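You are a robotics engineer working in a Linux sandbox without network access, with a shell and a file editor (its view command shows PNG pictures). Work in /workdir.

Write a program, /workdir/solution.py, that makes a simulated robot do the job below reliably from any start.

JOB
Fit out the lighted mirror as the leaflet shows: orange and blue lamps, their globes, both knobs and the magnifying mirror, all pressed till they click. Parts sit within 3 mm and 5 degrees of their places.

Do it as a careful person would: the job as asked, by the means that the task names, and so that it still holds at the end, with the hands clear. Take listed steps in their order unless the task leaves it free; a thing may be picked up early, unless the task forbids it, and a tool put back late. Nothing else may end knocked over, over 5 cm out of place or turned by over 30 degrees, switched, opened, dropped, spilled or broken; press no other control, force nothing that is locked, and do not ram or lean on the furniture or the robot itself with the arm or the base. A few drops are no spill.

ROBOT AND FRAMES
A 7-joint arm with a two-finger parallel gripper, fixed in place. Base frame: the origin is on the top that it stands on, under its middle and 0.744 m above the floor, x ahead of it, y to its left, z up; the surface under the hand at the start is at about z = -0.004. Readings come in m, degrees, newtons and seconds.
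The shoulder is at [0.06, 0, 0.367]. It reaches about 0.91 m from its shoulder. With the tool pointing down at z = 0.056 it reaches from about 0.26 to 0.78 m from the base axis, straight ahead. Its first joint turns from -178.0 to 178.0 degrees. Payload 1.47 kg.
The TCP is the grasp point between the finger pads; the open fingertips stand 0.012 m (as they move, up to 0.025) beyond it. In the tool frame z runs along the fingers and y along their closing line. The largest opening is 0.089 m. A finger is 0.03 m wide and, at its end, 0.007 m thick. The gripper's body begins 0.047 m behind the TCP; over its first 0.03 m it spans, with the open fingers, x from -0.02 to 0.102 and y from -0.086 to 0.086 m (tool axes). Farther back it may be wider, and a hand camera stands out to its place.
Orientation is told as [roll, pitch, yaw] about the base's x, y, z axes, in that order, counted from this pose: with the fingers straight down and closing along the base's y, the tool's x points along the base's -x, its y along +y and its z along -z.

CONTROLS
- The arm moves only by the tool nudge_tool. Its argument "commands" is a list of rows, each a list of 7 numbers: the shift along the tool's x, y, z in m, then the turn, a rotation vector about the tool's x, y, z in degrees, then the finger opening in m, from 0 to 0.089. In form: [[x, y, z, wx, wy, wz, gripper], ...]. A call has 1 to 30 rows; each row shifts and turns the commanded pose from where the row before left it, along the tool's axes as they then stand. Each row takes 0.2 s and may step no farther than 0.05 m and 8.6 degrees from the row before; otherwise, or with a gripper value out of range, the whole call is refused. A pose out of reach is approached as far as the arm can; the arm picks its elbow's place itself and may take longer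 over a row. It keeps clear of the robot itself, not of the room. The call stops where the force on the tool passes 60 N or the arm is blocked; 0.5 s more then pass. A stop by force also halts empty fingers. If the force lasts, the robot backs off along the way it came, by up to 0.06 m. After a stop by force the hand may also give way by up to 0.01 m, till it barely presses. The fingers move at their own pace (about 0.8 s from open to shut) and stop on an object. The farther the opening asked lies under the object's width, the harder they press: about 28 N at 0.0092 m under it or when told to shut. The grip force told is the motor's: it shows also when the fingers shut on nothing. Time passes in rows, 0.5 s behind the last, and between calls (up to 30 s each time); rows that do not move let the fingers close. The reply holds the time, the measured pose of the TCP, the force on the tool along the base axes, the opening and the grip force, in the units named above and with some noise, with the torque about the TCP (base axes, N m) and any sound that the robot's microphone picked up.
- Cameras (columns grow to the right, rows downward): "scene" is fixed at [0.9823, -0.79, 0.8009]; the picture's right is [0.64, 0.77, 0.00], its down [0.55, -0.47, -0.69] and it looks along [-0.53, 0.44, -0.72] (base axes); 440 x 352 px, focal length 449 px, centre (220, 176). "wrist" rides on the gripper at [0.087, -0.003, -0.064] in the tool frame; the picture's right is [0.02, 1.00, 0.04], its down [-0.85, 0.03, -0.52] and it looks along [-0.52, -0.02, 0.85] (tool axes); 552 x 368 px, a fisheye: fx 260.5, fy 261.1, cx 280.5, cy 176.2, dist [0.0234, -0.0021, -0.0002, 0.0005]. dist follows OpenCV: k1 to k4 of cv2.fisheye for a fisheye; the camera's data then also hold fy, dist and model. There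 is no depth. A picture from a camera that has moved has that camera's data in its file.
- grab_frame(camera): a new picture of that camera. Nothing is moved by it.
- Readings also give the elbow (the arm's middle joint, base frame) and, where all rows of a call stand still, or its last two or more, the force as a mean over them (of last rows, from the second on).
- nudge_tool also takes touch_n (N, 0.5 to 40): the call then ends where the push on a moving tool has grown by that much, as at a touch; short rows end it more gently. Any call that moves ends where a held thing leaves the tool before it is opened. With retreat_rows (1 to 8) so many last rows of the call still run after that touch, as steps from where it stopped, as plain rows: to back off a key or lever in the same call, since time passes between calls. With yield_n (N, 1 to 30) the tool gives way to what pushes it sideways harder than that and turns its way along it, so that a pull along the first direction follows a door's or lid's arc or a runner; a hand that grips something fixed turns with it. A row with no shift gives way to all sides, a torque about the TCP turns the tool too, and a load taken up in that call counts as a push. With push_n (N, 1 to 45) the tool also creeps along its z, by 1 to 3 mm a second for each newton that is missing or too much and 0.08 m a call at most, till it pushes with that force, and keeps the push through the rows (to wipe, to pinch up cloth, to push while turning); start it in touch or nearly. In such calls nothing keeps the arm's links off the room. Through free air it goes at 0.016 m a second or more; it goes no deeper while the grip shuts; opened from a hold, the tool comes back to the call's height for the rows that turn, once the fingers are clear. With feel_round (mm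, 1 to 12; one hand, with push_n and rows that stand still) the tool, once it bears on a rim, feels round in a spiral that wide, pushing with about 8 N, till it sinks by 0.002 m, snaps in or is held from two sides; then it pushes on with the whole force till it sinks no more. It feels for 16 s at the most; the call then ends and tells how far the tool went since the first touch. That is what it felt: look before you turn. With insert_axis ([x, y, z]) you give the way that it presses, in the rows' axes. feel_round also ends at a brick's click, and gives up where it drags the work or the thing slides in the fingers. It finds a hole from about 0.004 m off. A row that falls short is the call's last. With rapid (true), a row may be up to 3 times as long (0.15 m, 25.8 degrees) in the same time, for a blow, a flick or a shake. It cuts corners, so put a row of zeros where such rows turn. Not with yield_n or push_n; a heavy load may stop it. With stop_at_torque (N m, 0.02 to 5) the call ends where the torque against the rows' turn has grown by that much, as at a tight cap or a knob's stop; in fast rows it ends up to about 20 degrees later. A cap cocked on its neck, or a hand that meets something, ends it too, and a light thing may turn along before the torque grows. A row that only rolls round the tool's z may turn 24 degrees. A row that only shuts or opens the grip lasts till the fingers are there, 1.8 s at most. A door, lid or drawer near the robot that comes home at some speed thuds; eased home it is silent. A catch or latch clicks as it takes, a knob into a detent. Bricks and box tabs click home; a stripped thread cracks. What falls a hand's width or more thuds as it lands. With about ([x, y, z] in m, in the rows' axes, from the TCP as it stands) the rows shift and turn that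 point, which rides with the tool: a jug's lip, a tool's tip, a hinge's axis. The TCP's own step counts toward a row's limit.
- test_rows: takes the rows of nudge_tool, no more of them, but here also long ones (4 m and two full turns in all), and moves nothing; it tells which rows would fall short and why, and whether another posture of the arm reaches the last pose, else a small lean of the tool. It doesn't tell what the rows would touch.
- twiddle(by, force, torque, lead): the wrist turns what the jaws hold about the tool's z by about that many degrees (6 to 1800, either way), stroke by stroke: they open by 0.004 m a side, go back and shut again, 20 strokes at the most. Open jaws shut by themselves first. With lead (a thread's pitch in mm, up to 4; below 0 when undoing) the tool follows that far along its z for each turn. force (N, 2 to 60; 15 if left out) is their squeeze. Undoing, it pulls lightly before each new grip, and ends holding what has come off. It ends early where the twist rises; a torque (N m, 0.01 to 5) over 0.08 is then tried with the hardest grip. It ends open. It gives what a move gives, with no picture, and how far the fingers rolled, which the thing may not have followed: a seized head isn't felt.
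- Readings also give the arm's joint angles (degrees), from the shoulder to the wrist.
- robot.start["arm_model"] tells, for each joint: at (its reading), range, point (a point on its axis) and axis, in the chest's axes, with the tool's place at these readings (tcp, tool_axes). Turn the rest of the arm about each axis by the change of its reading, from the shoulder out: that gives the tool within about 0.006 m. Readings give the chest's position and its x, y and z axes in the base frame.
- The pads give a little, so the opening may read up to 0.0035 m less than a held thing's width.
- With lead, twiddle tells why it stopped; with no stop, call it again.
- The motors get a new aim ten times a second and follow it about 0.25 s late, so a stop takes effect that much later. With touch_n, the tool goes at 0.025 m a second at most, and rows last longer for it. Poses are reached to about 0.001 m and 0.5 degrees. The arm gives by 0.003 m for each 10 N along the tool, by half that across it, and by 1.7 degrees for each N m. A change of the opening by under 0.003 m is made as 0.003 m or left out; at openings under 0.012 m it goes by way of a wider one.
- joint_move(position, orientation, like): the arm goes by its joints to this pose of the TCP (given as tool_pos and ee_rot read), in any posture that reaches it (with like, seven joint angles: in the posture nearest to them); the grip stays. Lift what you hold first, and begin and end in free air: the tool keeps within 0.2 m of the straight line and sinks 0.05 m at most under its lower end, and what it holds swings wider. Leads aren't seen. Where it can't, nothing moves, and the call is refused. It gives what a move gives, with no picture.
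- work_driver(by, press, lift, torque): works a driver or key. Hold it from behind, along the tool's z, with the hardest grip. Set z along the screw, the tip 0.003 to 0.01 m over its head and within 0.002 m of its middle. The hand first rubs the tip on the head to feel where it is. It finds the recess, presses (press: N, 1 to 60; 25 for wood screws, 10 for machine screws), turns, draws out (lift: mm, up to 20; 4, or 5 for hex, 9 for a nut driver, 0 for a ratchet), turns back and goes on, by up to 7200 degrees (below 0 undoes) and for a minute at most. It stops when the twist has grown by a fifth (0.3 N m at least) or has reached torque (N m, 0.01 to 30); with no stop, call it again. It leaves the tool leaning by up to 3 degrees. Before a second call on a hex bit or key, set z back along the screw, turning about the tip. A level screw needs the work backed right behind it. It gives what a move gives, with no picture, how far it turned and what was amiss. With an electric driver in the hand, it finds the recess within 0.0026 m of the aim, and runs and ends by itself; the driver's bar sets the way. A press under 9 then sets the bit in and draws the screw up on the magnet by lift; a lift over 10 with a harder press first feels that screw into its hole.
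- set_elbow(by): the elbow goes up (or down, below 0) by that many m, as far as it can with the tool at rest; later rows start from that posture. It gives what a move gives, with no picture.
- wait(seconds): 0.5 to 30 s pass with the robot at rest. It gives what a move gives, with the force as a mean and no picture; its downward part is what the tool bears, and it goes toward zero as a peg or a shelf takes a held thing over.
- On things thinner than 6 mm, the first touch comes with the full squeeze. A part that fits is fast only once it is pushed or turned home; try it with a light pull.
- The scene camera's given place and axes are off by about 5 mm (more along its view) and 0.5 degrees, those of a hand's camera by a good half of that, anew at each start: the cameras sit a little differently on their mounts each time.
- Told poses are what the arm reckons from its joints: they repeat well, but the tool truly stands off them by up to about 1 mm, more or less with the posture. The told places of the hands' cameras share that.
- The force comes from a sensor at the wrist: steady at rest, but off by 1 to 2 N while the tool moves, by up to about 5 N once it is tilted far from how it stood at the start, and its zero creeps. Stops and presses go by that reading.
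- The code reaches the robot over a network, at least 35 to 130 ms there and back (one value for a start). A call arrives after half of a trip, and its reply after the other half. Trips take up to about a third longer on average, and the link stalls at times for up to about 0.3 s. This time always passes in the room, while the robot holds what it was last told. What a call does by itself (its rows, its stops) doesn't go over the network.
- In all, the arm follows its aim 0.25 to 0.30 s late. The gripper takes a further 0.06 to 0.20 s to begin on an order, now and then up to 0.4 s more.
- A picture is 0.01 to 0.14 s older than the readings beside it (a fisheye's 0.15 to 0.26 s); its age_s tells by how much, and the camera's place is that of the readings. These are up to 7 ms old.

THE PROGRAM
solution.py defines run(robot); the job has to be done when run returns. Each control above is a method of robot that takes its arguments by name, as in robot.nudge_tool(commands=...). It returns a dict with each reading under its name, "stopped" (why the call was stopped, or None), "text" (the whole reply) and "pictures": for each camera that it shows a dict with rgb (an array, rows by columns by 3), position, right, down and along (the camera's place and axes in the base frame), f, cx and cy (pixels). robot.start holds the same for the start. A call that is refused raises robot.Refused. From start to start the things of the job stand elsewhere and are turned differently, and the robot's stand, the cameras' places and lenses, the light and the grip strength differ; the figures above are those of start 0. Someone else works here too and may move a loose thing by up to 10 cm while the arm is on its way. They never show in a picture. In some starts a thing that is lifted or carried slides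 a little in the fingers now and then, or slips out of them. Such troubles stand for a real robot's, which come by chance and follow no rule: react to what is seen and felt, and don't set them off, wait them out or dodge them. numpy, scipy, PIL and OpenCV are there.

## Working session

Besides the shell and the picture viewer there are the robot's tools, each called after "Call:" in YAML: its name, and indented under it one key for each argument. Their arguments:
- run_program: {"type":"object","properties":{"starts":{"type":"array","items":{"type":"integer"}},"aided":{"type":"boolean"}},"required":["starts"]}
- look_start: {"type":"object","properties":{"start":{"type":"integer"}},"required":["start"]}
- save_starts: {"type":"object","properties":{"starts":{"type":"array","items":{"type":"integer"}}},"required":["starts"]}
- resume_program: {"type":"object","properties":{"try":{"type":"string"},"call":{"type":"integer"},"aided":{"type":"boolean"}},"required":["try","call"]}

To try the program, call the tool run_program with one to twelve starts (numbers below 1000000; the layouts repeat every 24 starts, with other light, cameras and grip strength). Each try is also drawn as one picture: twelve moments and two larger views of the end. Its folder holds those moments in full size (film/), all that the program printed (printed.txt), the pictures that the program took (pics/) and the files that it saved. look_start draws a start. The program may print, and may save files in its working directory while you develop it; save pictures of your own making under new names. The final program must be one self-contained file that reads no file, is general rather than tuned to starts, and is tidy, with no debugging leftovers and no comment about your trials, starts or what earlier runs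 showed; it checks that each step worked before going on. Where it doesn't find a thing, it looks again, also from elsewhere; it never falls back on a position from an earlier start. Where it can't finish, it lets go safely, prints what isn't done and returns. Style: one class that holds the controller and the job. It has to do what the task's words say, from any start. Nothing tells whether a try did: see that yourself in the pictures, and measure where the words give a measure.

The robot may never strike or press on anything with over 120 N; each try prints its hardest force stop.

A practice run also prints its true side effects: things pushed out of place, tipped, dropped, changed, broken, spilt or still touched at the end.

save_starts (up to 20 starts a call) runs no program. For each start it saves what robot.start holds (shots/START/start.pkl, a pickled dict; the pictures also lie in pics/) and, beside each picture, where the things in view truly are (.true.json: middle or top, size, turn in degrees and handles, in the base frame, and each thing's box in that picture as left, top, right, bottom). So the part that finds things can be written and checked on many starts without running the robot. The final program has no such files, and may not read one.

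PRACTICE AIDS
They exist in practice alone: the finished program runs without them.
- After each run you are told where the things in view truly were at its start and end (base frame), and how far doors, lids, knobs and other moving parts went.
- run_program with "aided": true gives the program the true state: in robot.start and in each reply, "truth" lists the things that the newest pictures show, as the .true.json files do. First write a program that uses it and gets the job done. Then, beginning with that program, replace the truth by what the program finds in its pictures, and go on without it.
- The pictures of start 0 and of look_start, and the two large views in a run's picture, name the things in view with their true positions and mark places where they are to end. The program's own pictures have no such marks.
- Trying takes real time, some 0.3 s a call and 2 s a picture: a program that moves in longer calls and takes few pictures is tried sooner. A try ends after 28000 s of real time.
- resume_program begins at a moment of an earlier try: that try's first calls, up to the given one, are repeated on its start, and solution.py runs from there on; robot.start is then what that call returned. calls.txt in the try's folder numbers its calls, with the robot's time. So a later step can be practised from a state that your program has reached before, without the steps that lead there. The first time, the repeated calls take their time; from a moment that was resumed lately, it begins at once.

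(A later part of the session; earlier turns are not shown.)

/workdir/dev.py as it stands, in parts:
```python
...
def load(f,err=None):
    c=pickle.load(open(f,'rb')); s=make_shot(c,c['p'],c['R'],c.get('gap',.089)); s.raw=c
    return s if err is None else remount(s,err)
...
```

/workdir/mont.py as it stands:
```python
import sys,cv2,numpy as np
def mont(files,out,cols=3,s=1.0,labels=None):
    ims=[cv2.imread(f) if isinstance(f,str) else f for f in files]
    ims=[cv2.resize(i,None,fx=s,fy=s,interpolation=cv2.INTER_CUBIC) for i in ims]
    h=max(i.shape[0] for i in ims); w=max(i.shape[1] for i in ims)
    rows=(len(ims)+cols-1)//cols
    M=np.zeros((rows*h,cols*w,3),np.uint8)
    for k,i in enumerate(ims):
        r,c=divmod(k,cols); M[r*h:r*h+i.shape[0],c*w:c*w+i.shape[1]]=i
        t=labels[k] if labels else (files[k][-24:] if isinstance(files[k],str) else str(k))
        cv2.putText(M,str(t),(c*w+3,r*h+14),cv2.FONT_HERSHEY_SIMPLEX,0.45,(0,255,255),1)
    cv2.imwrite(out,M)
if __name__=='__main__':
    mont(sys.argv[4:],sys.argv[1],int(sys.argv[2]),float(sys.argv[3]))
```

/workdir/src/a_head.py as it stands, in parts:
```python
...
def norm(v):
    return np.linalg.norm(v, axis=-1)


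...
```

```bash
cd /workdir && head -c 28000 src/f_job.py
```

```text
class Fitter:
    """The controller and the job. A step that goes wrong raises RuntimeError and is tried anew."""

    def __init__(self, robot):
        self.robot, self.arm = robot, arm_model(robot.start)
        self.opening, self.held, self.clicked = WIDE_OPEN, None, False
        self.mount, self.frame, self.mat, self.table = np.zeros(6), None, None, 0.3
        self.cloud, self.parts, self.done, self.misses = np.empty((0, 3)), [], [], []
        self.note(robot.start)
        self.last_seen = self.pos

    # ---- Moving

    def note(self, reply):
        self.pos, self.joints, self.force = (np.array(reply[key]) for key in ("tool_pos", "joint angles", "ft_force"))
        self.rot = Rotation.from_euler("xyz", reply["ee_rot"], degrees=True).as_matrix() @ FINGERS_DOWN
        self.gap, self.stopped = reply["finger_gap"], reply["stopped"]
        self.clicked |= any(sound in str(reply.get("heard")) for sound in ("snap", "click"))
        if self.held and self.gap < 4 * MM:
            self.held, self.last_seen = None, self.pos
            raise RuntimeError("the part has left the fingers")

    def nudge(self, shift, rot=None, pace=0.03, **options):
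        """Shift the tool in a straight line while it turns to rot; tells whether it was stopped."""
        twist = Rotation.from_matrix(np.eye(3) if rot is None else self.rot.T @ rot).as_rotvec(degrees=True)
        count = min(30, int(max(norm(shift) / pace, norm(twist) / 6)) + 1)
        rows = [[*shift @ self.rot @ turn(twist, i / count) / count, *twist / count, self.opening]
                for i in range(count)]
        self.note(self.robot.nudge_tool(commands=np.array(rows).tolist(), **options))
        return bool(self.stopped)

    def grip(self, opening):
        self.opening = opening
        self.nudge(np.zeros(3))

    def lower(self, pos, rot, slow, touch):
        """Go down to pos, the last of the way slowly, till the push grows; tells whether it touched."""
        return ((self.pos[2] > pos[2] + slow and self.nudge(pos + slow * UP - self.pos, rot, 4 * MM, touch_n=4))
                or self.nudge(pos - self.pos, rot, 1.2 * MM, touch_n=touch))

    def travel(self, goal):
        """Go to a planned pose's hover by the lowest clear way."""
        obstacles, routes = self.obstacles(), []
        seeds = np.linspace(self.joints, goal.joints, int(abs(goal.joints - self.joints).max() / 50) + 2)
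        pos, rot = forward(self.arm, seeds)[:2]
        line = np.linspace(pos[0], pos[-1], len(seeds))
        for lift in (0, 0.02, 0.04, 0.07, 0.12, 0.2, 0.3):
            raised = np.maximum(line, [-9, -9, line[:, 2].min() + lift])
            route = np.vstack([self.joints, inverse(self.arm, raised, rot, seeds)[0], goal.joints])
            room = self.room_along(np.concatenate(np.linspace(route[:-1], route[1:], 12, axis=1)), obstacles)
            routes.append((room.min() - min(12 * MM, room[0] - 2 * MM, room[-1] - 2 * MM), route))
            if routes[-1][0] >= 0 and room[12:-12].min() > 12 * MM:
                routes = routes[-1:]
                break
        spare, route = max(routes[::-1], key=lambda option: option[0])
        if spare < -8 * MM:
            raise RuntimeError("no clear way")
        for pos, rot, joints in zip(*forward(self.arm, route)[:2], route):
            if abs(joints - self.joints).max() > 0.7:
                angles = Rotation.from_matrix(rot @ FINGERS_DOWN).as_euler("xyz", degrees=True)
                self.note(self.robot.joint_move(position=pos.tolist(), orientation=angles.tolist(),
                                                like=joints.tolist()))
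                if self.stopped:
                    raise RuntimeError(f"the arm was stopped: {self.stopped}")

    # ---- Knowing what is where

    def seat(self, seat, height):
        return self.frame.pos + self.frame.rot @ [*seat, height] * self.frame.scale * MM

    def standing(self, kind, seat, foot):
        return Record(kind=kind, middle=self.seat(seat, foot + SIZES[kind][0] / 2), axis=UP)

    def fixtures(self):
        """The sockets, pins and fitted parts on the frame, and the holder rings on the mat."""
        if not self.mat:
            return []
        steps = [("socket", seat, 0) for seat in WARM + COOL] + [("pin", seat, 0) for seat in (DIMMER, TONE, SWIVEL)]
        rings = self.mat.pos + np.c_[HOLDERS, np.full(8, 6)] @ self.mat.rot.T * self.frame.scale * MM
        return ([self.standing(*step) for step in steps + self.done]
                + [Record(kind="holder", middle=middle, axis=UP) for middle in rings])

    def shell(self, parts):
        return cKDTree(np.concatenate([surface(part, self.frame.scale) for part in parts]))

    def ground(self, points, margin=0):
        """The height of the table, mat, frame or robot's pedestal under points; the margin is in mm."""
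        height = np.full(points.shape[:-1], self.table)
        for slab, box in ((self.mat, MAT), (self.frame, BORDER)) if self.mat else ():
            height[within((points - slab.pos) @ slab.rot / (self.frame.scale * MM), box, margin)] = slab.pos[2]
        return np.where(within(points / MM, PEDESTAL), np.maximum(height, PEDESTAL_TOP), height)

    def grounded(self, points):
        return level(points) + self.ground(points)[..., None] * UP

    def obstacles(self, without=None):
        """Rows of point and radius that cover everything that stands on the ground."""
        balls = [(*self.arm.points[0, :2], z, 0.075) for z in np.arange(0.1, 0.45, 0.04)]
        under = np.concatenate([self.cloud - depth * UP for depth in np.arange(0, 0.3, 0.03)])
        under = under[under[:, 2] > self.table + 0.01]
        shells = [surface(part, self.frame.scale) for part in self.fixtures() + self.parts if part is not without]
        if self.mat:
            corners = np.array([self.seat((BORDER[i], BORDER[j]), 0) for i, j in ((0, 2), (0, 3), (1, 3), (1, 2))])
            shells += list(np.linspace(corners, np.roll(corners, 1, 0), 40))
        return np.vstack([balls, np.c_[under, 0.003 + 0.07 * (under[:, 2] - self.table)],
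                          *(np.c_[shell, np.zeros(len(shell))] for shell in shells)])

    def hand_room(self, pose, obstacles):
        """The hand's clearance in a pose; the pads may graze the ground."""
        middles, halves = hand_boxes(pose.gap)
        points = pose.pos + (middles[:, None] + halves[:, None] * LATTICE) @ pose.rot.T
        heights = (points[..., 2] - self.ground(points, 1.5)).min(1)
        return min(heights[:2].min() + 3.5 * MM, heights[2:].min(), hand_distance(pose, obstacles))

    def arm_room(self, joints, obstacles):
        """The clearance of the wrist and forearm in each of these postures."""
        tcp, rot, points, _ = forward(self.arm, joints)
        middles = np.r_[[tcp - 0.19 * rot[:, :, 2], tcp - 0.245 * rot[:, :, 2]],
                        np.linspace(points[:, 5], points[:, 3], 6)[:4]]
        apart, nearest = cKDTree(obstacles[:, :3]).query(middles)
        room = np.minimum(apart - obstacles[nearest, 3], middles[..., 2] - self.ground(middles, 30))
        return (room.T - [0.045, 0.05, 0.065, 0.055, 0.055, 0.06]).min(1)

    def room_along(self, joints, obstacles):
        """The clearance of the arm, the hand and what it holds in each of these postures."""
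        room, tree = self.arm_room(joints, obstacles), cKDTree(obstacles[:, :3])
        load = surface(self.held, self.frame.scale) if self.held else np.zeros((1, 3))
        for i, (pos, rot) in enumerate(zip(*forward(self.arm, joints)[:2])):
            points = pos + load @ rot.T
            room[i] = min(room[i], self.hand_room(Record(pos=pos, rot=rot, gap=round(self.gap, 3)), obstacles),
                          tree.query(points, distance_upper_bound=0.02)[0].min(),
                          (points[:, 2] - self.ground(points)).min())
        return room

    def rank(self, poses, obstacles, enough, least, hover=HOVER):
        """The poses that are in reach and have the least clearance or more, best first."""
        poses = [Record(**vars(pose), room=self.hand_room(pose, obstacles)) for pose in poses]
        poses = [pose for pose in poses if pose.room >= least]
        if not poses:
            return []
        pos, rot = np.array([pose.pos for pose in poses]), np.array([pose.rot for pose in poses])
        joints, reached = postures(self.arm, pos, rot)
        above, also = inverse(self.arm, pos + hover * UP, rot, joints)
        for pose, pose.joints, room in zip(poses, above, np.where(reached & also, self.arm_room(joints, obstacles), -1)):
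            pose.room = min(pose.room, room)
            pose.cost += 4 * max(0, 1 - pose.room / enough) + abs(pose.joints - self.joints).sum() / 500
            pose.cost += (pose.joints[[2, 4, 6]] / [60, 120, 200]) ** 4 @ np.ones(3)
            pose.cost += 3 * sum(norm(pose.pos - miss.pos) < 0.015 and np.trace(pose.rot.T @ miss.rot) > 2.85
                                 for miss in self.misses)
        return sorted((pose for pose in poses if pose.room >= least), key=lambda pose: pose.cost)

    def approach(self, poses):
        """Travel to the first of these ranked poses that the arm can get to, and give it."""
        for pose in poses[:4]:
            try:
                self.travel(pose)
                return pose
            except self.robot.Refused:
                self.misses.append(pose)
        raise RuntimeError("no clear pose is in reach")

    # ---- Looking

    def shoot(self):
        self.note(self.robot.wait(seconds=0.5))
        picture = self.robot.grab_frame(camera="wrist")["pictures"]["wrist"]
        return remount(make_shot(picture, self.pos, self.rot, round(self.gap, 3)), self.mount)

    def look_at(self, point, distance, shifts, yaws=range(0, 360, 30), pitch=-5):
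        """Shots of a point from above: one, and one more after each level shift along the tool's x and y."""
        if not self.held and self.opening < WIDE_OPEN:
            self.grip(WIDE_OPEN)
        ways, obstacles = np.cumsum([(0, 0, 0)] + [(*shift, 0) for shift in shifts], 0), self.obstacles()
        poses = []
        for yaw, lean, farther in product(yaws, (0, 15, -15, 30, -35), (1, 1.3, 1.7)):
            rot = tool(yaw, pitch + lean)
            middle = point - rot @ (CAMERA + distance * farther * np.array([-0.3, 0, 0.95]))
            stops = middle + (ways - ways.mean(0)) @ tool(yaw, 0).T
            if all(self.hand_room(Record(pos=pos, rot=rot, gap=WIDE_OPEN), obstacles) > 0.012 for pos in stops[1:]):
                poses.append(Record(pos=stops[0], rot=rot, gap=WIDE_OPEN, stops=stops,
                                    cost=abs(lean) / 15 + 5 * farther))
        pose = self.approach(self.rank(poses, obstacles, 0.02, 0.012, hover=0))
        shots = [self.shoot()]
        for stop in pose.stops[1:]:
            self.nudge(stop - self.pos)
            shots.append(self.shoot())
        return shots

    def fit_frame(self, shots, shift=3):
        """Adjust the frame's place to the shots; tells whether it was there."""
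        pos, rot, score = fit(shots, lambda eye: frame_edges(eye, self.done), self.frame.pos, self.frame.rot,
                              self.frame.scale, motions([shift * EX, shift * EY], [shift / 3 * UP]))
        if score > 0.5:
            self.frame.pos, self.frame.rot = pos, rot
        return score > 0.5

    def find_frame(self):
        """Look for the frame from high up."""
        for bearing in (-20, 10, -50, 40):
            shots = self.look_at(0.42 * turn(UP, bearing) @ EX, 0.55, [], [180 + bearing])
            self.frame.pos, self.frame.rot = match_frame(shots[0], self.frame.pos[2])
            if self.fit_frame(shots, 5) or not self.mat:
                return
        raise RuntimeError("the mirror frame isn't to be seen")

    def check_frame(self):
        """Measure the frame's place anew from close by."""
        if not self.fit_frame(self.look_at(self.frame.pos, 0.28, []), 6):
            self.find_frame()
            self.fit_frame(self.look_at(self.frame.pos, 0.28, []), 6)

    def map_room(self, triples):
        """Keep the highest point in each small column of whatever else stands about."""
        floor = self.frame.pos[2] - (THICKNESS + MAT_THICKNESS) * self.frame.scale * MM
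        points = np.concatenate([raised_points(triple, floor) for triple in triples])
        if self.mat:
            known = (self.shell(self.fixtures() + self.parts).query(points)[0] < 0.025) | (self.ground(points, 15) > floor)
            points = points[points[:, 2] > floor + np.where(known, 0.06, 0.015)]
        points = points[~within((points - self.frame.pos) @ self.frame.rot / MM, BORDER, 15)]
        points = points[np.argsort(-points[:, 2])]
        self.cloud = points[np.unique(points[:, :2] // 0.012, axis=0, return_index=True)[1]]
        self.table = floor

    def scan(self, shots, point, radius):
        """Renew what is known of the loose parts within a radius of a point."""
        grid = self.grounded(plane(point, radius + 0.03, 1.5 * MM))
        taken = [part.middle for part in self.fixtures()] + list(self.cloud[self.cloud[:, 2] > self.table + 0.065])
        apart = cKDTree(level(np.array(taken))).query(level(grid), distance_upper_bound=0.01)[0]
        allowed = (norm(level(grid - point)) < radius) & (apart > 5 * MM) & (grid[..., 2] < PEDESTAL_TOP)
        found, fixed = [], self.shell(self.fixtures())
        for part in find_parts(shots, grid, allowed, self.frame.scale):
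            shell = surface(part, self.frame.scale)
            if (-7 * MM < (shell[:, 2] - self.ground(shell, -4)).min() < 12 * MM
                    and fixed.query(core(part, self.frame.scale))[0].min() > 0.5 * SIZES[part.kind][1] * MM):
                found.append(part)
        self.parts = found + [part for part in self.parts if norm(level(part.middle - point)) > radius - 0.02
                              and all(norm(part.middle - new.middle) > 0.012 for new in found)]
        return found

    def wanted(self, kind):
        """The likeliest loose parts of a kind, as many as are still to be fitted, and how many more are needed."""
        count = sum(step[0] == kind for step in STEPS if step not in self.done)
        parts = sorted((part for part in self.parts if part.kind == kind), key=lambda part: -part.score - part.like)
        return parts[:count], count - len(parts[:count])

    def search(self, kind):
        """Look all over the table, from where a part was last seen outward, till one of this kind turns up."""
        spots = [self.seat(spot, -THICKNESS) for spot in product(range(-500, 501, 200), (-120, 80, 280))]
        for spot in [self.last_seen] + sorted(spots, key=lambda spot: norm(spot - self.last_seen)):
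            try:
                self.scan(self.look_at(self.grounded(spot), 0.26, [(0, 0.08)]), spot, 0.17)
            except RuntimeError:
                continue
            if self.wanted(kind)[0]:
                return
        raise RuntimeError(f"no {kind} is to be found")

    def survey(self):
        """Find the frame and the things round it, calibrate the camera, and take stock of the parts."""
        self.nudge(max(0, 0.42 - self.pos[2]) * UP)
        self.frame = Record(pos=0.03 * UP, rot=np.eye(3), scale=1)
        self.find_frame()
        triples = [self.look_at(self.seat(spot, 0), 0.52, [(0, 0.045), (0.045, -0.045)])
                   for spot in ((250, 200), (0, 300), (-300, 200))]
        self.map_room(triples)
        shots = [triple[0] for triple in triples]
        for yaw, pitch in ((180, 20), (290, 5), (180, -10), (70, 35)):
            shots += self.look_at(self.frame.pos, 0.27, [], heading(self.frame.pos) + yaw + np.array([0, -20, 20]), pitch)
        self.frame.pos, self.frame.rot, _ = fit(shots[3:], lambda eye: frame_edges(eye, []), self.frame.pos,
                                                self.frame.rot, 1, motions(5 * np.eye(3), [2 * UP]))
        self.mount, self.frame = calibrate(shots, self.frame, self.feel_top(self.seat((0, 80), 0), 15 * MM))
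        self.nudge(HOVER * UP)
        triples = [[remount(shot, self.mount) for shot in triple] for triple in triples]
        self.mat = find_mat([triple[0] for triple in triples], self.frame)
        for spot in ((330, -60), (330, 190), (0, 190), (-330, 190), (-330, -60), (0, -100)):
            triples.append(self.look_at(self.seat(spot, -THICKNESS), 0.32, [(0, 0.04), (0.04, -0.04)]))
        self.map_room(triples[:3])
        self.scan([triple[i] for triple in triples[3:] for i in (1, 2)], self.seat((0, 50), 0), 0.55)
        self.map_room(triples)

    def locate(self, kind):
        """The next part of a kind, measured from close by."""
        for _ in range(6):
            if not self.wanted(kind)[0]:
                self.search(kind)
            part = min(self.wanted(kind)[0], key=self.failures)
            self.last_seen = part.middle
            shots = self.look_at(part.middle, 0.19, [(0, 0.11), (-0.08, -0.055)])
            for radius in (0.07, 0.15):
                found = [new for new in self.scan(shots, part.middle, radius)
                         if new.kind == kind and norm(new.middle - part.middle) < 0.03]
                if found:
                    return min(found, key=lambda new: norm(new.middle - part.middle)), shots
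        raise RuntimeError(f"no {kind} is where it seemed to be")

    def failures(self, part):
        return sum(norm(level(miss.pos + 0.02 * miss.rot[:, 2] - part.middle)) < 0.025 for miss in self.misses)

    # ---- Handling

    def plan_grasps(self, part, least):
        obstacles = self.obstacles(without=part)
        obstacles = obstacles[norm(level(obstacles[:, :3] - part.middle)) < 0.4]
        return self.rank(grasps(part, self.frame.scale, self.ground(part.middle)), obstacles, 4 * MM, least)

    def plan_insertion(self, held, step, obstacles):
        return self.rank(placings(held, self.standing(*step).middle + 1.3 * MM * UP, UP), obstacles, 6 * MM, 0.5 * MM)

    def direct(self, poses, step):
        """The best of these grasps with which the part can go straight to its seat, as a list."""
        obstacles = self.obstacles()
        for pose in poses:
            if pose.held.axis[2] < -0.35 and pose.cost < 7 and self.plan_insertion(pose.held, step, obstacles):
                return [pose]
        return []

    def pick(self, step):
        """Take up a part for the step; tells whether it is held so that it can go straight to its seat."""
        part, shots = self.locate(step[0])
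        poses = self.plan_grasps(part, (1 - self.failures(part)) * MM)
        direct = self.direct(poses, step)
        self.misses.append((direct + poses + [Record(pos=part.middle, rot=np.eye(3))])[0])
        if not poses:
            raise RuntimeError("there is no room for the fingers")
        self.grip(self.misses[-1].gap)
        pose = self.approach(self.misses[-1:])
        shot = self.shoot()
        upright = abs(part.axis[2]) > 0.9
        seen = fit_part([shot], part.kind, part.middle, part.axis, self.frame.scale, (1.5, 1.5, 0.1), 0)
        if seen.score < 0.35 or norm(seen.middle - part.middle) > 4 * MM:
            raise RuntimeError("the part isn't where it was")
        seen = fit_part(shots + [shot], part.kind, part.middle, part.axis, self.frame.scale, (1, 1, 1), 0 if upright else 3)
        target = pose.pos + level(seen.middle - part.middle)
        self.lower(target, pose.rot, 6 * MM, 4)
        if norm(self.pos - target) > 3 * MM:
            raise RuntimeError("the fingers didn't get down to the part")
        self.grip(0)
        if abs(self.gap - pose.held.width) > 4 * MM:
            self.grip(pose.gap)
            raise RuntimeError("the fingers didn't close on the part")
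        self.misses.pop()
        self.parts = [other for other in self.parts if other is not part]
        self.held = pose.held
        self.held.middle = self.held.middle + (target - self.pos) @ self.rot * [1, 0, 1]
        self.nudge(HOVER * UP, pace=0.015)
        return bool(direct)

    def release(self, gap):
        part, self.held = in_room(self.held, self.pos, self.rot), None
        self.last_seen = part.middle
        self.grip(gap)
        self.nudge(HOVER * UP, pace=0.015)
        return part

    def lay_down(self, step):
        """Put the held part on a free spot, turned so that it can be taken straight to its seat from there."""
        obstacles, kind = self.obstacles(), self.held.kind
        length, radius = np.multiply(SIZES[kind], self.frame.scale * MM)
        spots = self.grounded(plane(self.mat.pos, 0.4, 0.025).reshape(-1, 3))
        spots = spots[(self.ground(spots, 35) == self.mat.pos[2]) & (self.ground(spots, -30) == self.mat.pos[2])]
        free = cKDTree(obstacles[:, :2]).query(spots[:, :2])[0]
        merit = free.clip(0, 0.06) - 0.04 * norm(spots - self.pos) - 0.3 * (abs(norm(spots) - 0.53) - 0.12).clip(0)
        rests = [(radius, turn(UP, yaw) @ EX) for yaw in range(0, 360, 30)]
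        rests = rests if "lamp" in kind else [(length / 2, UP), (length / 2 + 8 * MM, UP)] + rests
        choices = []
        for spot, (height, axis) in product(spots[np.argsort(-merit)[:15:3]], rests):
            part = Record(kind=kind, middle=spot + height * UP, axis=axis)
            poses = self.rank(placings(self.held, part.middle, axis), obstacles, 4 * MM, MM)
            choices += poses
            if poses and self.direct([pose for pose in self.plan_grasps(part, 3 * MM) if pose.cost < 3.5], step):
                choices = poses
                break
        pose = self.approach(choices)
        self.lower(pose.pos - 2 * MM * UP, pose.rot, 10 * MM, 3)
        self.parts.append(self.release(pose.gap))

    def look_in_hand(self):
        """Measure how the part sits in the fingers, and the frame's place with it."""
        shot, part = self.shoot(), in_room(self.held, self.pos, self.rot)
        rot, half = axes_along(part.axis), SIZES[part.kind][0] / 2 * self.frame.scale * MM
        x, y, z = self.rot.T
        pos, rot, score = fit([shot], edges_of(part.kind), part.middle - half * part.axis, rot, self.frame.scale,
                              motions([2 * x, y / 2, 2 * z], [2 * y, 2 * np.cross(y, part.axis)]), half)
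        self.seen = ((pos + half * rot[:, 2] - self.pos) @ self.rot, rot[:, 2] @ self.rot, score)
        before = self.frame.pos, self.frame.rot
        there = self.fit_frame([shot], 2) and norm(self.frame.pos - before[0]) < 3 * MM
        self.frame.pos, self.frame.rot = before
        return there

    def insert(self, step):
        """Set the held part into its seat and let go; gives where it then stands."""
        pose = self.approach(self.plan_insertion(self.held, step, self.obstacles()))
        if not self.look_in_hand():
            self.check_frame()
            pose = self.approach(self.plan_insertion(self.held, step, self.obstacles()))
        home = self.standing(*step).middle - pose.rot @ self.held.middle
        self.clicked = False
        self.lower(home - 2 * MM * UP, pose.rot, 18 * MM, 7)
        if 15 * MM > self.pos[2] - home[2] > 4.5 * MM:
            self.note(self.robot.nudge_tool(commands=[[0] * 7] * 5, feel_round=4, push_n=12,
                                            insert_axis=(-UP @ self.rot).tolist()))
        if self.pos[2] - home[2] > 4.5 * MM and not self.clicked:
            raise RuntimeError("the part doesn't go into its seat")
        return self.release(pose.gap)

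    def feel_top(self, top, doubt):
        """Touch a point from above with the shut fingers; gives the height at which they touched."""
        self.grip(0)
        poses = [Record(pos=top - tool(yaw, 0) @ UP * fingertip(0), rot=tool(yaw, 0), gap=0, cost=0)
                 for yaw in range(0, 360, 15)]
        pose = self.approach(self.rank(poses, self.obstacles(), 0.01, -0.01))
        if not self.lower(pose.pos - doubt * UP, pose.rot, 2 * doubt, 3):
            raise RuntimeError("nothing is under the fingers")
        return self.pos[2] - fingertip(0)

    def press(self, step, part):
        """Press a part from above till it clicks or sits on the bottom of its seat."""
        kind, seat, foot = step
        home = self.seat(seat, foot + SIZES[kind][0])[2]
        proud = self.feel_top(level(part.middle) + home * UP, 5 * MM) - home
        if proud > 5 * MM:
            raise RuntimeError("the part stands too high")
        zero, outward = self.force, unit(level(self.pos))
        for _ in range(16):
            push = self.force - zero
            if self.clicked or push[2] > 46:
                break
            sink = min(4 * MM, (52 - push[2]) / 2500)
            self.nudge(level(push) / 4000 - sink * (UP + outward / 2), pace=1.5 * MM)
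        self.nudge((0.03 + max(0, push[2]) / 2000) * UP + outward * max(0, push[2]) / 4000)
        if norm(level(part.middle - self.seat(seat, 0))) > 1.5 * MM:
            self.check_frame()
        if not self.clicked and (kind != "globe" or proud > 2.5 * MM):
            print(f"The {kind} didn't click.")

    def recover(self, step):
        """Get the hand empty and into free air after something went wrong."""
        try:
            self.nudge(max(0.02, self.frame.pos[2] + 0.08 - self.pos[2]) * UP, pace=0.015)
            if self.held:
                self.lay_down(step)
        except (RuntimeError, self.robot.Refused) as trouble:
            print(f"While recovering: {trouble}.")

    def fit_step(self, step):
        for _ in range(12):
            try:
                if self.held or self.pick(step):
                    self.press(step, self.insert(step))
                    self.done.append(step)
                    return
                self.lay_down(step)
            except (RuntimeError, self.robot.Refused) as trouble:
                print(f"Trouble with a {step[0]}: {trouble}.")
                self.recover(step)
        raise RuntimeError(f"a {step[0]} couldn't be fitted")

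    def run(self):
        try:
            self.survey()
            for step in STEPS:
                self.fit_step(step)
            self.look_at(self.frame.pos, 0.35, [])
            print("All parts are fitted.")
        except (RuntimeError, self.robot.Refused) as trouble:
            print(f"Stopped: {trouble}. Not fitted: {', '.join(step[0] for step in STEPS if step not in self.done)}.")


def run(robot):
    Fitter(robot).run()
```

```bash
cd /workdir; cat mk.sh hook.py ed.py resume.py; ls; nproc; free -g
```

```text
#!/bin/bash
# mk.sh [extra python appended]  -> dev build with logging
cd /workdir; cat src/*.py hook.py > solution.py; echo "$1" >> solution.py; python3 -m py_compile solution.py


# ======== development logging (not part of the final program)
import pickle as _pk, time as _time, traceback as _tb, copy as _copy
np.set_printoptions(precision=1,suppress=True,linewidth=200)
_LOG=open('log.txt','w'); _T0=_time.time(); _SH=[]; _EV=[]; _N=[0]; _D=[0]
def LOG(*a): print('%4d %4d'%(_N[0],_time.time()-_T0),' '*_D[0],*a,file=_LOG,flush=True)
def _fmt(x):
    if isinstance(x,Record):
        if hasattr(x,'kind'): return '%s@%s ax%s s%.2f l%.2f'%(x.kind,(x.middle*1e3).round(1),(x.axis*100).round().astype(int),getattr(x,'score',0),getattr(x,'like',0))
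        if hasattr(x,'rgb'): return 'shot%d'%x.n
        if hasattr(x,'cost'): return 'pose%s yaw%d pitch%d roll%d gap%d cost%.1f room%.1f'%((x.pos*1e3).round(1),heading(x.rot[:,1])-90,np.degrees(np.arcsin(x.rot[2,0])),np.degrees(np.arcsin(x.rot[2,1])),x.gap*1e3,x.cost,x.room*1e3)
        return 'rec'
    if isinstance(x,np.ndarray): return str(x*1e3) if x.shape==(3,) else 'arr'
    if isinstance(x,(list,tuple)): return '['+', '.join(map(_fmt,x[:3 if len(x)<4 else 1]))+('..%d]'%len(x) if len(x)>3 else ']')
    return '%.4g'%x if isinstance(x,float) else str(x)[:60]
class _Spy:
    def __init__(s,r): s.r=r; s.start=r.start; s.Refused=r.Refused
    def __getattr__(s,n):
        def f(**k):
            try: o=getattr(s.r,n)(**k)
            except s.Refused as e: LOG('REFUSED',n,str(e)[:200],np.array(k.get('like',0))); raise
            _N[0]+=1
            if n=='grab_frame': s.last=o
            elif n!='wait' or o.get('heard'):
                extra=[l[:160] for l in o['text'].split('\n') if not l.startswith(('clock','tool_pos','ee_rot','ft_force','torque','finger_','joint angles','elbow','joints allow','chest','mean')) and 'as much as was asked' not in l]
                dq=np.array(o['joint angles'])-k.get('like',o['joint angles'])
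                LOG('.',n[:5],np.array(o['tool_pos'])*1e3,'F',np.array(o['ft_force']),'g%.1f'%(o['finger_gap']*1e3),np.array(o['joint angles']).astype(int) if n=='joint_move' else '','DQ%d'%abs(dq).max() if abs(dq).max()>15 else '','STOP' if o['stopped'] else '',*extra)
            return o
        return f
def _wrap(name):
    f=getattr(Fitter,name)
    def g(self,*a,**k):
        LOG('>',name,*map(_fmt,a)); _D[0]+=1
        if name in ('pick','insert','lay_down','scan','look_in_hand','press'):
            _EV.append((name,_N[0],_copy.deepcopy({n:v for n,v in vars(self).items() if n!='robot'}),[[s.n for s in x] if isinstance(x,list) else x for x in a]))
        try: r=f(self,*a,**k)
        except Exception as e: _D[0]-=1; LOG('!',name,e); raise
        _D[0]-=1
        if name=='scan':
            for p in r: LOG('  ',_fmt(p))
        elif name=='look_in_hand' and hasattr(self,'seen'): LOG('< inhand',self.held.kind,(self.seen[0]-self.held.middle)*1e3,np.degrees(np.cross(self.held.axis,self.seen[1])),'%.2f'%self.seen[2])
        elif name=='survey': LOG('< frame',self.frame.pos*1e3,'%.1f %.3f'%(heading(self.frame.rot[:,0]),self.frame.scale),self.mount*1e3)
        elif r is not None: LOG('<',name,_fmt(r))
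        return r
    setattr(Fitter,name,g)
for _n in 'survey look_at approach scan search locate pick lay_down look_in_hand insert feel_top press recover fit_step check_frame find_frame map_room'.split():
    if hasattr(Fitter,_n): _wrap(_n)
_shoot=Fitter.shoot
def _sh(self):
    s=_shoot(self); s.n=_N[0]; o=self.robot.last
    c={k:v for k,v in o['pictures']['wrist'].items() if k!='rgb'}; c.update(p=self.pos,R=self.rot,gap=round(self.gap,3),n=s.n,truth=o.get('truth')); _SH.append(c); LOG('shot',s.n); return s
Fitter.shoot=_sh
_fit=fit
def fit(shots,ef,pos,rot,scale,spread,*a,**k):
    r=_fit(shots,ef,pos,rot,scale,spread,*a,**k); st=_tb.extract_stack(limit=3)
    if st[1].name=='fit_frame' or st[0].name=='pick': LOG('fit',st[1].name,(r[0]-pos)*1e3,'%.1fdeg'%np.degrees(Rotation.from_matrix(r[1]@rot.T).magnitude()),'s%.2f'%r[2])
    return r
def run(robot):
    try: Fitter(_Spy(robot)).run()
    except Exception: print(_tb.format_exc()[-900:])
    finally: _pk.dump((_SH,_EV),open('log.pkl','wb')); print('calls',_N[0],'secs',int(_time.time()-_T0))
def sub(f,a,b):
    f='/workdir/src/'+dict(a='a_head',b='b_see',c='c_frame',d='d_parts',e='e_arm',f='f_job')[f]+'.py' if len(f)==1 else f
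    s=open(f).read(); assert s.count(a)==1,(f,a,s.count(a)); open(f,'w').write(s.replace(a,b))
"""resume.py RUN CALL [extra.py] : dev build that starts from the logged state at the first pick/insert event >= CALL"""
import sys,pickle,base64,zlib,subprocess
SH,EV=pickle.load(open(f'runs/{sys.argv[1]}/log.pkl','rb'))
e=next(e for e in EV if e[1]>=int(sys.argv[2]) and e[0] in('pick','insert')); print('event',e[0],'call',e[1])
code="_ST=%r\ndef _sv(self):\n    import base64,zlib; vars(self).update(_pk.loads(zlib.decompress(base64.b64decode(_ST)))); self.note(self.robot.start); _N[0]=%d; STEPS[:]=[s for s in STEPS if s not in self.done]\nFitter.survey=_sv\n"%(base64.b64encode(zlib.compress(pickle.dumps(e[2]))),e[1])
subprocess.run(['./mk.sh']); open('solution.py','a').write(code+(open(sys.argv[3]).read() if len(sys.argv)>3 else ''))
__pycache__
base.py
cal.pkl
cal2.pkl
cloud.pkl
d1.pkl
d2.pkl
dev.py
ed.py
ev.py
exp012.py
exp019.py
fitlib.py
gv.py
hook.py
ih.py
ins.py
kin.py
mk.sh
mont.py
moves.py
pics
resume.py
runs
shots
solution.py
src
start0
t1.py
t10.py
t11.py
t12.py
t13.py
t14.py
t15.py
t2.py
t3.py
t4.py
t5.py
t6.py
t7.py
t8.py
t9.py
up.py
v
vis.py
x1.py
2
               total        used        free      shared  buff/cache   available
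Mem:               3           0           3           0           0           3
Swap:              0           0           0
```

```bash
cd /workdir && cat dev.py ev.py; ls runs; ls shots | head -40
```

```text
import glob,pickle,time,sys
for _f in sorted(glob.glob('/workdir/src/*.py')): exec(compile(open(_f).read(),_f,'exec'))
from mont import mont
np.set_printoptions(precision=2,suppress=True,linewidth=190)
ST=(0,1,3,5,8,9,12,13,15,18,22,23)
def load(f,err=None):
    c=pickle.load(open(f,'rb')); s=make_shot(c,c['p'],c['R'],c.get('gap',.089)); s.raw=c
    return s if err is None else remount(s,err)
def truth(st): return pickle.load(open(f'runs/008_start{st}/start.pkl','rb'))['truth']
def draw(sh,ef,pos,rot,scale,half=.03,n=240,mid=None,marks=True):
    E=ef((sh.pos-pos)@rot/(scale*MM)); P=pos+E[:,:3]*scale*MM@rot.T
    C=(P.max(0)+P.min(0))/2 if mid is None else mid
    z=unit(C-sh.pos); x=unit(np.cross(sh.axes[:,1],z)); y=np.cross(z,x); g=np.linspace(-half,half,n); A,B=np.meshgrid(g,g)
    im=cv2.remap(sh.raw['rgb'][...,::-1].copy(),project(sh,C+A[...,None]*x+B[...,None]*y).astype('f4'),None,cv2.INTER_CUBIC)
    D=P-sh.pos; D=D*(norm(C-sh.pos)/(D@z))[:,None]
    if marks:
        for a,b in zip(D@x,D@y): cv2.circle(im,(int(round((a/half+1)*(n-1)/2)),int(round((b/half+1)*(n-1)/2))),1,(0,255,0),-1)
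    return im
class Run:
    def __init__(s,name):
        s.dir=glob.glob(f'/workdir/runs/{name}*')[0] if '_' not in name else f'/workdir/runs/{name}'
        SH,s.ev=pickle.load(open(s.dir+'/log.pkl','rb')); fs=sorted(glob.glob(s.dir+'/pics/*_wrist.png'),key=lambda f:int(f.split('/')[-1].split('_')[0]))[1:]
        s.sh={c['n']:dict(c,file=f) for c,f in zip(SH,fs)}; s.mount=s.ev[-1][2]['mount'] if s.ev else np.zeros(6)
    def shot(s,n):
        c=dict(s.sh[n]); c['rgb']=cv2.imread(c['file'])[...,::-1].copy(); q=remount(make_shot(c,c['p'],c['R'],c['gap']),s.mount); q.raw=c; q.n=n; return q
    def after(s,n): return s.shot(min(k for k in s.sh if k>n))
    def events(s,name):
        for e in s.ev:
            if e[0]==name:
                j=Fitter.__new__(Fitter); vars(j).update(e[2]); yield e[1],j,e[3]
COL={'orange lamp':(0,128,255),'blue lamp':(255,0,0),'black knob':(0,0,0),'globe':(0,255,0),'red knob':(0,0,255),'magnifier':(255,0,255)}
def mapview(r,j,step=.002,upto=135):
    S=[r.shot(k) for k in list(r.sh)[::2] if k<upto]; F=j.frame
    g=level(F.pos)+(plane(0,.58,step)[:,int(.33/step):int(1.0/step)]@F.rot.T).transpose(1,0,2)[::-1]
    im=(mosaic(S,g)*.85).astype('u1')[...,::-1].copy(); px=lambda p:tuple((((p-g[0,0])@F.rot)[:2]*[1,-1]/step).astype(int).tolist())
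    for p in j.cloud: cv2.circle(im,px(p),1+int(p[2]>.06),cv2.applyColorMap(np.uint8([[np.clip(p[2]/.3*255,0,255)]]),cv2.COLORMAP_JET)[0,0].tolist(),-1)
    if j.mat: cv2.polylines(im,[np.array([px(j.mat.pos+j.mat.rot@[MAT[a],MAT[b],0]*MM*F.scale) for a,b in ((0,2),(0,3),(1,3),(1,2))])],True,(0,255,255))
    for p in j.parts: cv2.circle(im,px(p.middle),int(.02/step),COL[p.kind]); cv2.line(im,px(p.middle+p.axis*.02),px(p.middle+p.axis*.035),COL[p.kind])
    return im
def crops(r,shots,c,k=4,half=.032,n=130):
    c=np.array(c)*MM; S=best_shots([r.shot(i) for i in shots],c,k); ims=[draw(s,edges_of('globe'),c,np.eye(3),1,half,n,c,False) for s in S]
    return ims+[np.zeros((n,n,3),'u1')]*(k-len(ims))
"""ev.py survey|close RUN.. : redo logged scans with the current code and compare with the truth"""
import os; os.environ['OMP_NUM_THREADS']=os.environ['OPENBLAS_NUM_THREADS']='1'
from dev import *
from multiprocessing import Pool
NAME={'warm lamp':'orange lamp','cool lamp':'blue lamp','lamp globe':'globe'}
def kind_of(t):
    n=t['name']; return NAME.get(n) or ('magnifier' if 'magn' in n else 'red knob' if 'tone' in n else 'black knob' if 'dimmer' in n else None)
def work(name):
    cv2.setNumThreads(1); r=Run(name); out=[]; rows=[]
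    for n,j,a in r.events('scan'):
        if (a[2]>.3)!=(sys.argv[1]=='survey'): continue
        S=[r.shot(k) for k in a[0]]; T=[]
        for s in S[::-1]:
            T+=[t for t in s.raw['truth'] if kind_of(t) and all(t['name']!=u['name'] or norm(np.subtract(t['centre'],u['centre']))>.003 for u in T)]
        T=[t for t in T if not any(d[0]==kind_of(t) and norm(j.standing(*d).middle-t['centre'])<.012 for d in j.done)]
        t0=time.time(); F=j.scan(S,a[1],a[2]); used=[]
        for t in T:
            c=np.array(t['centre']); d=norm(level(c-a[1])); m=[p for p in F if p.kind==kind_of(t) and norm(p.middle-c)<.007]; used+=m
            if m:
                p=m[0]; tilt=np.degrees(np.arccos(p.axis[2]))-t['tilt']; rows.append((p.kind,d,*(p.middle-c)*1e3,tilt,(heading(p.axis)-t['yaw'])%180-90 if t['tilt']>40 else 0,p.score,p.like,t['tilt']))
                if abs(tilt)>15: out.append('%d POSE %s %s true tilt %d got %d d%d'%(n,p.kind,c*1e3,t['tilt'],tilt+t['tilt'],d*1e3))
            elif d<a[2]-.02: out.append('%d MISS %s %s tilt %d d%d'%(n,kind_of(t),c*1e3,t['tilt'],d*1e3))
        out+=['%d FALSE %s %s az%.1f s%.2f l%.2f'%(n,p.kind,(p.middle*1e3).round(),p.axis[2],p.score,p.like) for p in F if not any(p is u for u in used)]
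    return name,out,rows
if __name__=='__main__':
    R=[]
    for name,out,rows in Pool(2).map(work,sys.argv[2:],1):
        R+=rows
        for o in out: print(name[-3:],o)
    for k in sorted({r[0] for r in R}):
        X=np.array([r[1:] for r in R if r[0]==k and (r[1]<.02 or sys.argv[1]=='survey')])
        if len(X): print(k,len(X),'mean',X[:,1:6].mean(0),'sd',X[:,1:6].std(0),'score',np.percentile(X[:,6],[0,10,50]),'like',np.percentile(X[:,7],[0,10,50]))
002_start1
004_start0
005_start0
007_start2
008_start0
008_start1
008_start12
008_start13
008_start15
008_start18
008_start22
008_start23
008_start3
008_start5
008_start8
008_start9
009_start0
010_start0
011_start0
012_start0
013_start0
014_start0
015_start0
016_start0
017_start0
018_start0
019_start0
020_start0
021_start0
022_start0
022_start1
022_start12
022_start22
023_start0
0
1
10
12
13
14
15
16
17
18
19
2
20
21
22
23
24
25
26
3
4
48
5
6
7
8
9
```

View /workdir/start0/pics/000_scene.png

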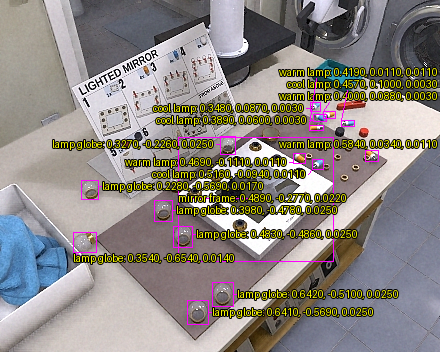

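```bash
cd /workdir && cat x1.py; cat runs/023_start0/printed.txt | head -60; ls runs/022_start0 runs/022_start0/film
```

```text
def _run(self):
    self.survey()
    for g in range(2):
        steps=[s for s in STEPS if s[0]=='globe' and s not in self.done]
        self.pick(steps[0])
        for step in steps:
            held=self.held
            try:
                part=self.insert(step); rot=self.rot
                self.press(step,part)
            except RuntimeError as e:
                print(g,step,e); self.nudge(.05*UP); continue
            print(g,step,'z %.1f'%(part.middle[2]*1e3),self.clicked)
            if self.clicked or step is steps[-1]: self.done.append(step); break
            pose=self.approach(self.rank([Record(pos=self.standing(*step).middle-rot@held.middle,rot=rot,gap=.05,cost=0)],self.obstacles(),.004,-.01))
            self.grip(.05); self.lower(pose.pos,rot,.004,4); self.grip(0); self.held=held; self.nudge(.05*UP,pace=.01)
Fitter.run=_run
0 ('globe', (106, 91.5), 2) z 55.1 True
1 ('globe', (106, 24.2), 2) z 52.3 False
1 ('globe', (106, -43.1), 2) z 52.3 False
1 ('globe', (35.5, 91.5), 2) z 52.6 False
1 ('globe', (-35.5, 91.5), 2) z 53.8 True
calls 752 secs 1168
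runs/022_start0:
calls.txt
film
film.png
log.pkl
log.txt
pics
printed.txt
solution.py

runs/022_start0/film:
00_0s.png
01_48s.png
02_96s.png
03_149s.png
04_281s.png
05_436s.png
06_671s.png
07_840s.png
08_1037s.png
09_1276s.png
10_1572s.png
11_1856s.png
```

```bash
cd /workdir && grep -n "REFUSED" -B1 runs/022_start22/log.txt | cut -c1-330 | head -24; grep -c REFUSED runs/022_*/log.txt; cat > t16.py <<'E'
from dev import *
import json
rows=[]
for s in range(24):
    f=glob.glob(f'shots/{s}/pics/*scene*.true.json')
    if not f: continue
    T=json.load(open(f[0])); T=T if isinstance(T,list) else T.get('things',T)
    if s==0: print(T[0],T[1])
    F=[t for t in T if 'frame' in t['name']][0]; c=np.array(F['centre'])
    near=[(t['name'][:4],np.round(np.array(t['centre'])*1e3).astype(int).tolist()) for t in T if not .3<norm(np.array(t['centre'][:2]))<.78]
    print(s,(c*1e3).round(),F['yaw'],near)
E
python3 t16.py; python3 -c "
import pickle;s=pickle.load(open('/workdir/shots/0/start.pkl','rb'));print(s['arm_model']['range'])"
```

```text
16-   8    9     . joint [ 373.  -142.8  451.3] F [0.  0.3 0.2] g88.8 [-29 -21   5 116   0  89   0]  
17:   8    9     REFUSED joint_move it found no way there; nothing moved [-28.3 -47.9  -0.  133.7   0.1  99.2   1.7]
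--
117-  86  101    > approach [pose[ 191.7 -325.5  239.7] yaw-240 pitch-5 roll0 gap89 cost5.3 room20.0..134]
118:  86  102     REFUSED joint_move it found no way there; nothing moved [-38.7 -46.2  -2.9 160.7  -3.3  70.4  -9. ]
119:  86  102     REFUSED joint_move it found no way there; nothing moved [-40.9 -46.   -3.2 160.6  -2.2  70.4   2.8]
120:  86  102     REFUSED joint_move it found no way there; nothing moved [-36.7 -47.6  -2.6 161.5  -4.4  70.4 -21.2]
121:  86  102     REFUSED joint_move it found no way there; nothing moved [-42.9 -47.1  -3.4 161.2  -1.1  70.5  14.9]
runs/022_start0/log.txt:0
runs/022_start1/log.txt:0
runs/022_start12/log.txt:3
runs/022_start22/log.txt:5
{'name': 'mirror frame', 'centre': [0.489, -0.277, 0.022], 'size': [0.273, 0.244, 0.037], 'yaw': 97.0, 'tilt': 0, 'foot_top_z': [0.004, 0.041], 'box': [178, 137, 333, 261]} {'name': 'warm lamp', 'centre': [0.4, 0.088, 0.003], 'size': [0.015, 0.015, 0.035], 'yaw': 161.0, 'tilt': 91, 'foot_top_z': [-0.006, 0.012], 'box': [323, 111, 335, 118]}
0 [ 489. -277.   22.] 97.0 [('lamp', [641, -569, 25]), ('lamp', [642, -510, 25])]
1 [ 509. -262.   24.] 92.0 [('lamp', [645, -584, 27]), ('lamp', [638, -486, 27])]
2 [ 466. -336.   19.] 91.0 [('lamp', [539, -677, 21])]
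3 [ 471. -354.   18.] 95.0 [('lamp', [577, -657, 21]), ('lamp', [581, -523, 21])]
4 [ 481. -314.   23.] 85.0 [('lamp', [572, -587, 25]), ('lamp', [510, -617, 25])]
5 [ 493. -375.   21.] 87.0 [('lamp', [573, -660, 24]), ('lamp', [479, -712, 24]), ('lamp', [490, -659, 24])]
6 [ 490. -304.   18.] 106.0 [('lamp', [627, -586, 21]), ('lamp', [564, -564, 21])]
7 [ 457. -356.   17.] 91.0 []
8 [ 406. -394.   25.] 90.0 [('lamp', [338, -726, 28]), ('lamp', [509, -615, 28]), ('lamp', [487, -684, 28])]
9 [ 375. -394.   25.] 87.0 [('cool', [235, -39, 7]), ('lamp', [315, -739, 20])]
10 [ 459. -312.   25.] 95.0 [('lamp', [573, -605, 27]), ('lamp', [574, -556, 27])]
12 [ 389. -436.   20.] 79.0 [('lamp', [506, -674, 23]), ('warm', [260, -115, 9]), ('lamp', [312, -734, 23]), ('cool', [269, -38, 1])]
13 [ 493. -305.   20.] 107.0 [('lamp', [615, -597, 22]), ('lamp', [628, -478, 22]), ('lamp', [538, -618, 22])]
14 [ 507. -373.   22.] 93.0 [('lamp', [639, -611, 24]), ('lamp', [534, -654, 24]), ('lamp', [535, -587, 24]), ('lamp', [466, -636, 24])]
15 [564.  17.  22.] 135.0 [('lamp', [840, -113, 25]), ('warm', [196, 148, 4]), ('lamp', [762, -205, 25])]
16 [ 465. -391.   25.] 100.0 [('lamp', [408, -675, 27]), ('lamp', [609, -556, 27]), ('lamp', [480, -657, 27])]
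17 [ 390. -394.   21.] 86.0 [('lamp', [457, -691, 23]), ('lamp', [410, -670, 23])]
18 [ 474. -294.   16.] 98.0 [('lamp', [539, -617, 19]), ('lamp', [602, -538, 19])]
19 [ 501. -312.   25.] 96.0 [('lamp', [636, -521, 28]), ('lamp', [554, -626, 28])]
20 [ 468. -289.   18.] 92.0 [('lamp', [603, -636, 13]), ('lamp', [589, -540, 21])]
21 [ 460. -356.   19.] 90.0 [('lamp', [562, -660, 22]), ('lamp', [580, -576, 22])]
22 [ 362. -310.   19.] 92.0 [('warm', [285, -44, 8]), ('lamp', [412, -743, 11]), ('cool', [197, -73, 8]), ('warm', [193, 40, 0])]
23 [ 466. -359.   20.] 91.0 [('lamp', [497, -652, 23])]
[[-175.0, 175.0], [-116.0, 118.0], [-175.0, 175.0], [-3.0, 181.0], [-175.0, 175.0], [-95.0, 178.0], [-175.0, 175.0]]
```

```bash
cd /workdir && grep -n "REFUSED" -B3 -A2 runs/022_start12/log.txt | cut -c1-230 | head -40; grep -h "\. joint" runs/022_*/log.txt | python3 -c "
import sys,re,numpy as np
J=np.array([[int(x) for x in re.findall(r'\[([^\]]*)\]',l)[2].split()] for l in sys.stdin])
print(J.min(0),J.max(0)); print(J[np.argsort(J[:,1])[:8]]); print(J[np.argsort(-J[:,3])[:8]])"; grep -c DQ runs/022_*/log.txt
```

```text
201- 139  222    . nudge [ 288.2 -152.2  128.8] F [ 0.2  0.  -0.2] g26.9   
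202- 139  222    > approach [pose[ 338.  -114.4   34.4] yaw-24 pitch-24 roll11 gap26 cost3.3 room4.3]
203- 140  224     . joint [ 287.1 -152.8  384.6] F [ 0.2  0.1 -0.3] g26.9 [-19 -39  -7 140  -9  81 -53]  
204: 140  224     REFUSED joint_move it found no way there; nothing moved [-22.8 -45.9  -3.7 146.6  -5.5  72.8 -96.7]
205- 140  224    ! approach no clear pose is in reach
206- 140  224   ! pick no clear pose is in reach
--
460- 302  474     . joint [ 286.6 -153.4  383.1] F [ 0.5  0.  -0.6] g26.5 [-16 -39 -10 140 -10  81 -52]  
461- 303  475     . joint [ 297.8 -141.2  382.7] F [0.2 0.4 0.2] g26.0 [ 11 -43 -26 139 -23  86  -8]  
462- 304  477     . joint [ 309.7 -129.1  382.6] F [ 0.3 -0.3 -0.2] g26.0 [  95   73 -135  144   32   84  -42]  
463: 304  477     REFUSED joint_move it found no way there; nothing moved [ 76.4 -45.4 -43.4 146.6 116.5 -89.  -92.4]
464- 304  477    ! approach no clear pose is in reach
465- 304  477   ! pick no clear pose is in reach
--
855- 556  791     . joint [263.2  21.1 376.1] F [ 0.7 -0.4 -0.6] g27.1 [ 46 -48 -11 146 -24  98  75]  
856- 557  792     . joint [281.8  14.1 375.3] F [ 0.3 -0.5 -0.9] g27.1 [ 32 -46   7 152 -30  91  76]  
857- 558  792     . joint [300.2   7.2 375.8] F [ 0.3 -0.5 -1.5] g27.1 [ 18 -66  18 164 -27  73  67]  
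858: 558  792     REFUSED joint_move it found no way there; nothing moved [  9.8  10.2  19.  168.4 -97.6  46.3 159.1]
859- 558  792    ! approach no clear pose is in reach
860- 558  792   ! pick no clear pose is in reach
[ -98  -86 -135   33 -125  -78 -163] [ 95  75  42 169  98 113 163]
[[ 33 -86 -41 165 -36  97  84]
 [ 18 -66  18 164 -27  73  67]
 [  6 -65   0 161   0  89   6]
 [ 45 -65 -23 149 -16  95  64]
 [ 14 -50   8 159 -14  75  19]
 [-13 -50   0 134  -1 100 -13]
 [-13 -50   0 135  -1 100 -13]
 [ 24 -50 -25 159 -31  86  38]]
[[-67  24  41 169   5 -30 140]
 [-67  24  41 169   5 -30 140]
 [-12   2   2 168 -10  23  -5]
 [-22  -9   0 166   7  27  31]
 [-22  -9   0 166   7  27  31]
 [ -2  -5 -10 165 -45  23 -39]
 [-40   2  28 165  16   5  89]
 [ 33 -86 -41 165 -36  97  84]]
runs/022_start0/log.txt:0
runs/022_start1/log.txt:0
runs/022_start12/log.txt:0
runs/022_start22/log.txt:0
```

```bash
cd /workdir && ls shots/22/pics runs/022_start22/film; python3 - <<'E'
import cv2,numpy as np,glob
fs=[glob.glob(f'/workdir/shots/{s}/pics/*scene*.png')[0] for s in (22,12,9,15)]
im=[cv2.resize(cv2.imread(f),None,fx=1.5,fy=1.5,interpolation=cv2.INTER_CUBIC) for f in fs]
cv2.imwrite('/workdir/v/a.png',np.vstack([np.hstack(im[:2]),np.hstack(im[2:])]))
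E
```

```text
runs/022_start22/film:
00_0s.png
01_11s.png
02_17s.png
03_29s.png
04_40s.png
05_55s.png
06_60s.png
07_71s.png
08_83s.png
09_96s.png
10_102s.png
11_110s.png

shots/22/pics:
000_scene.json
000_scene.png
000_scene.true.json
000_wrist.json
000_wrist.png
000_wrist.true.json
```

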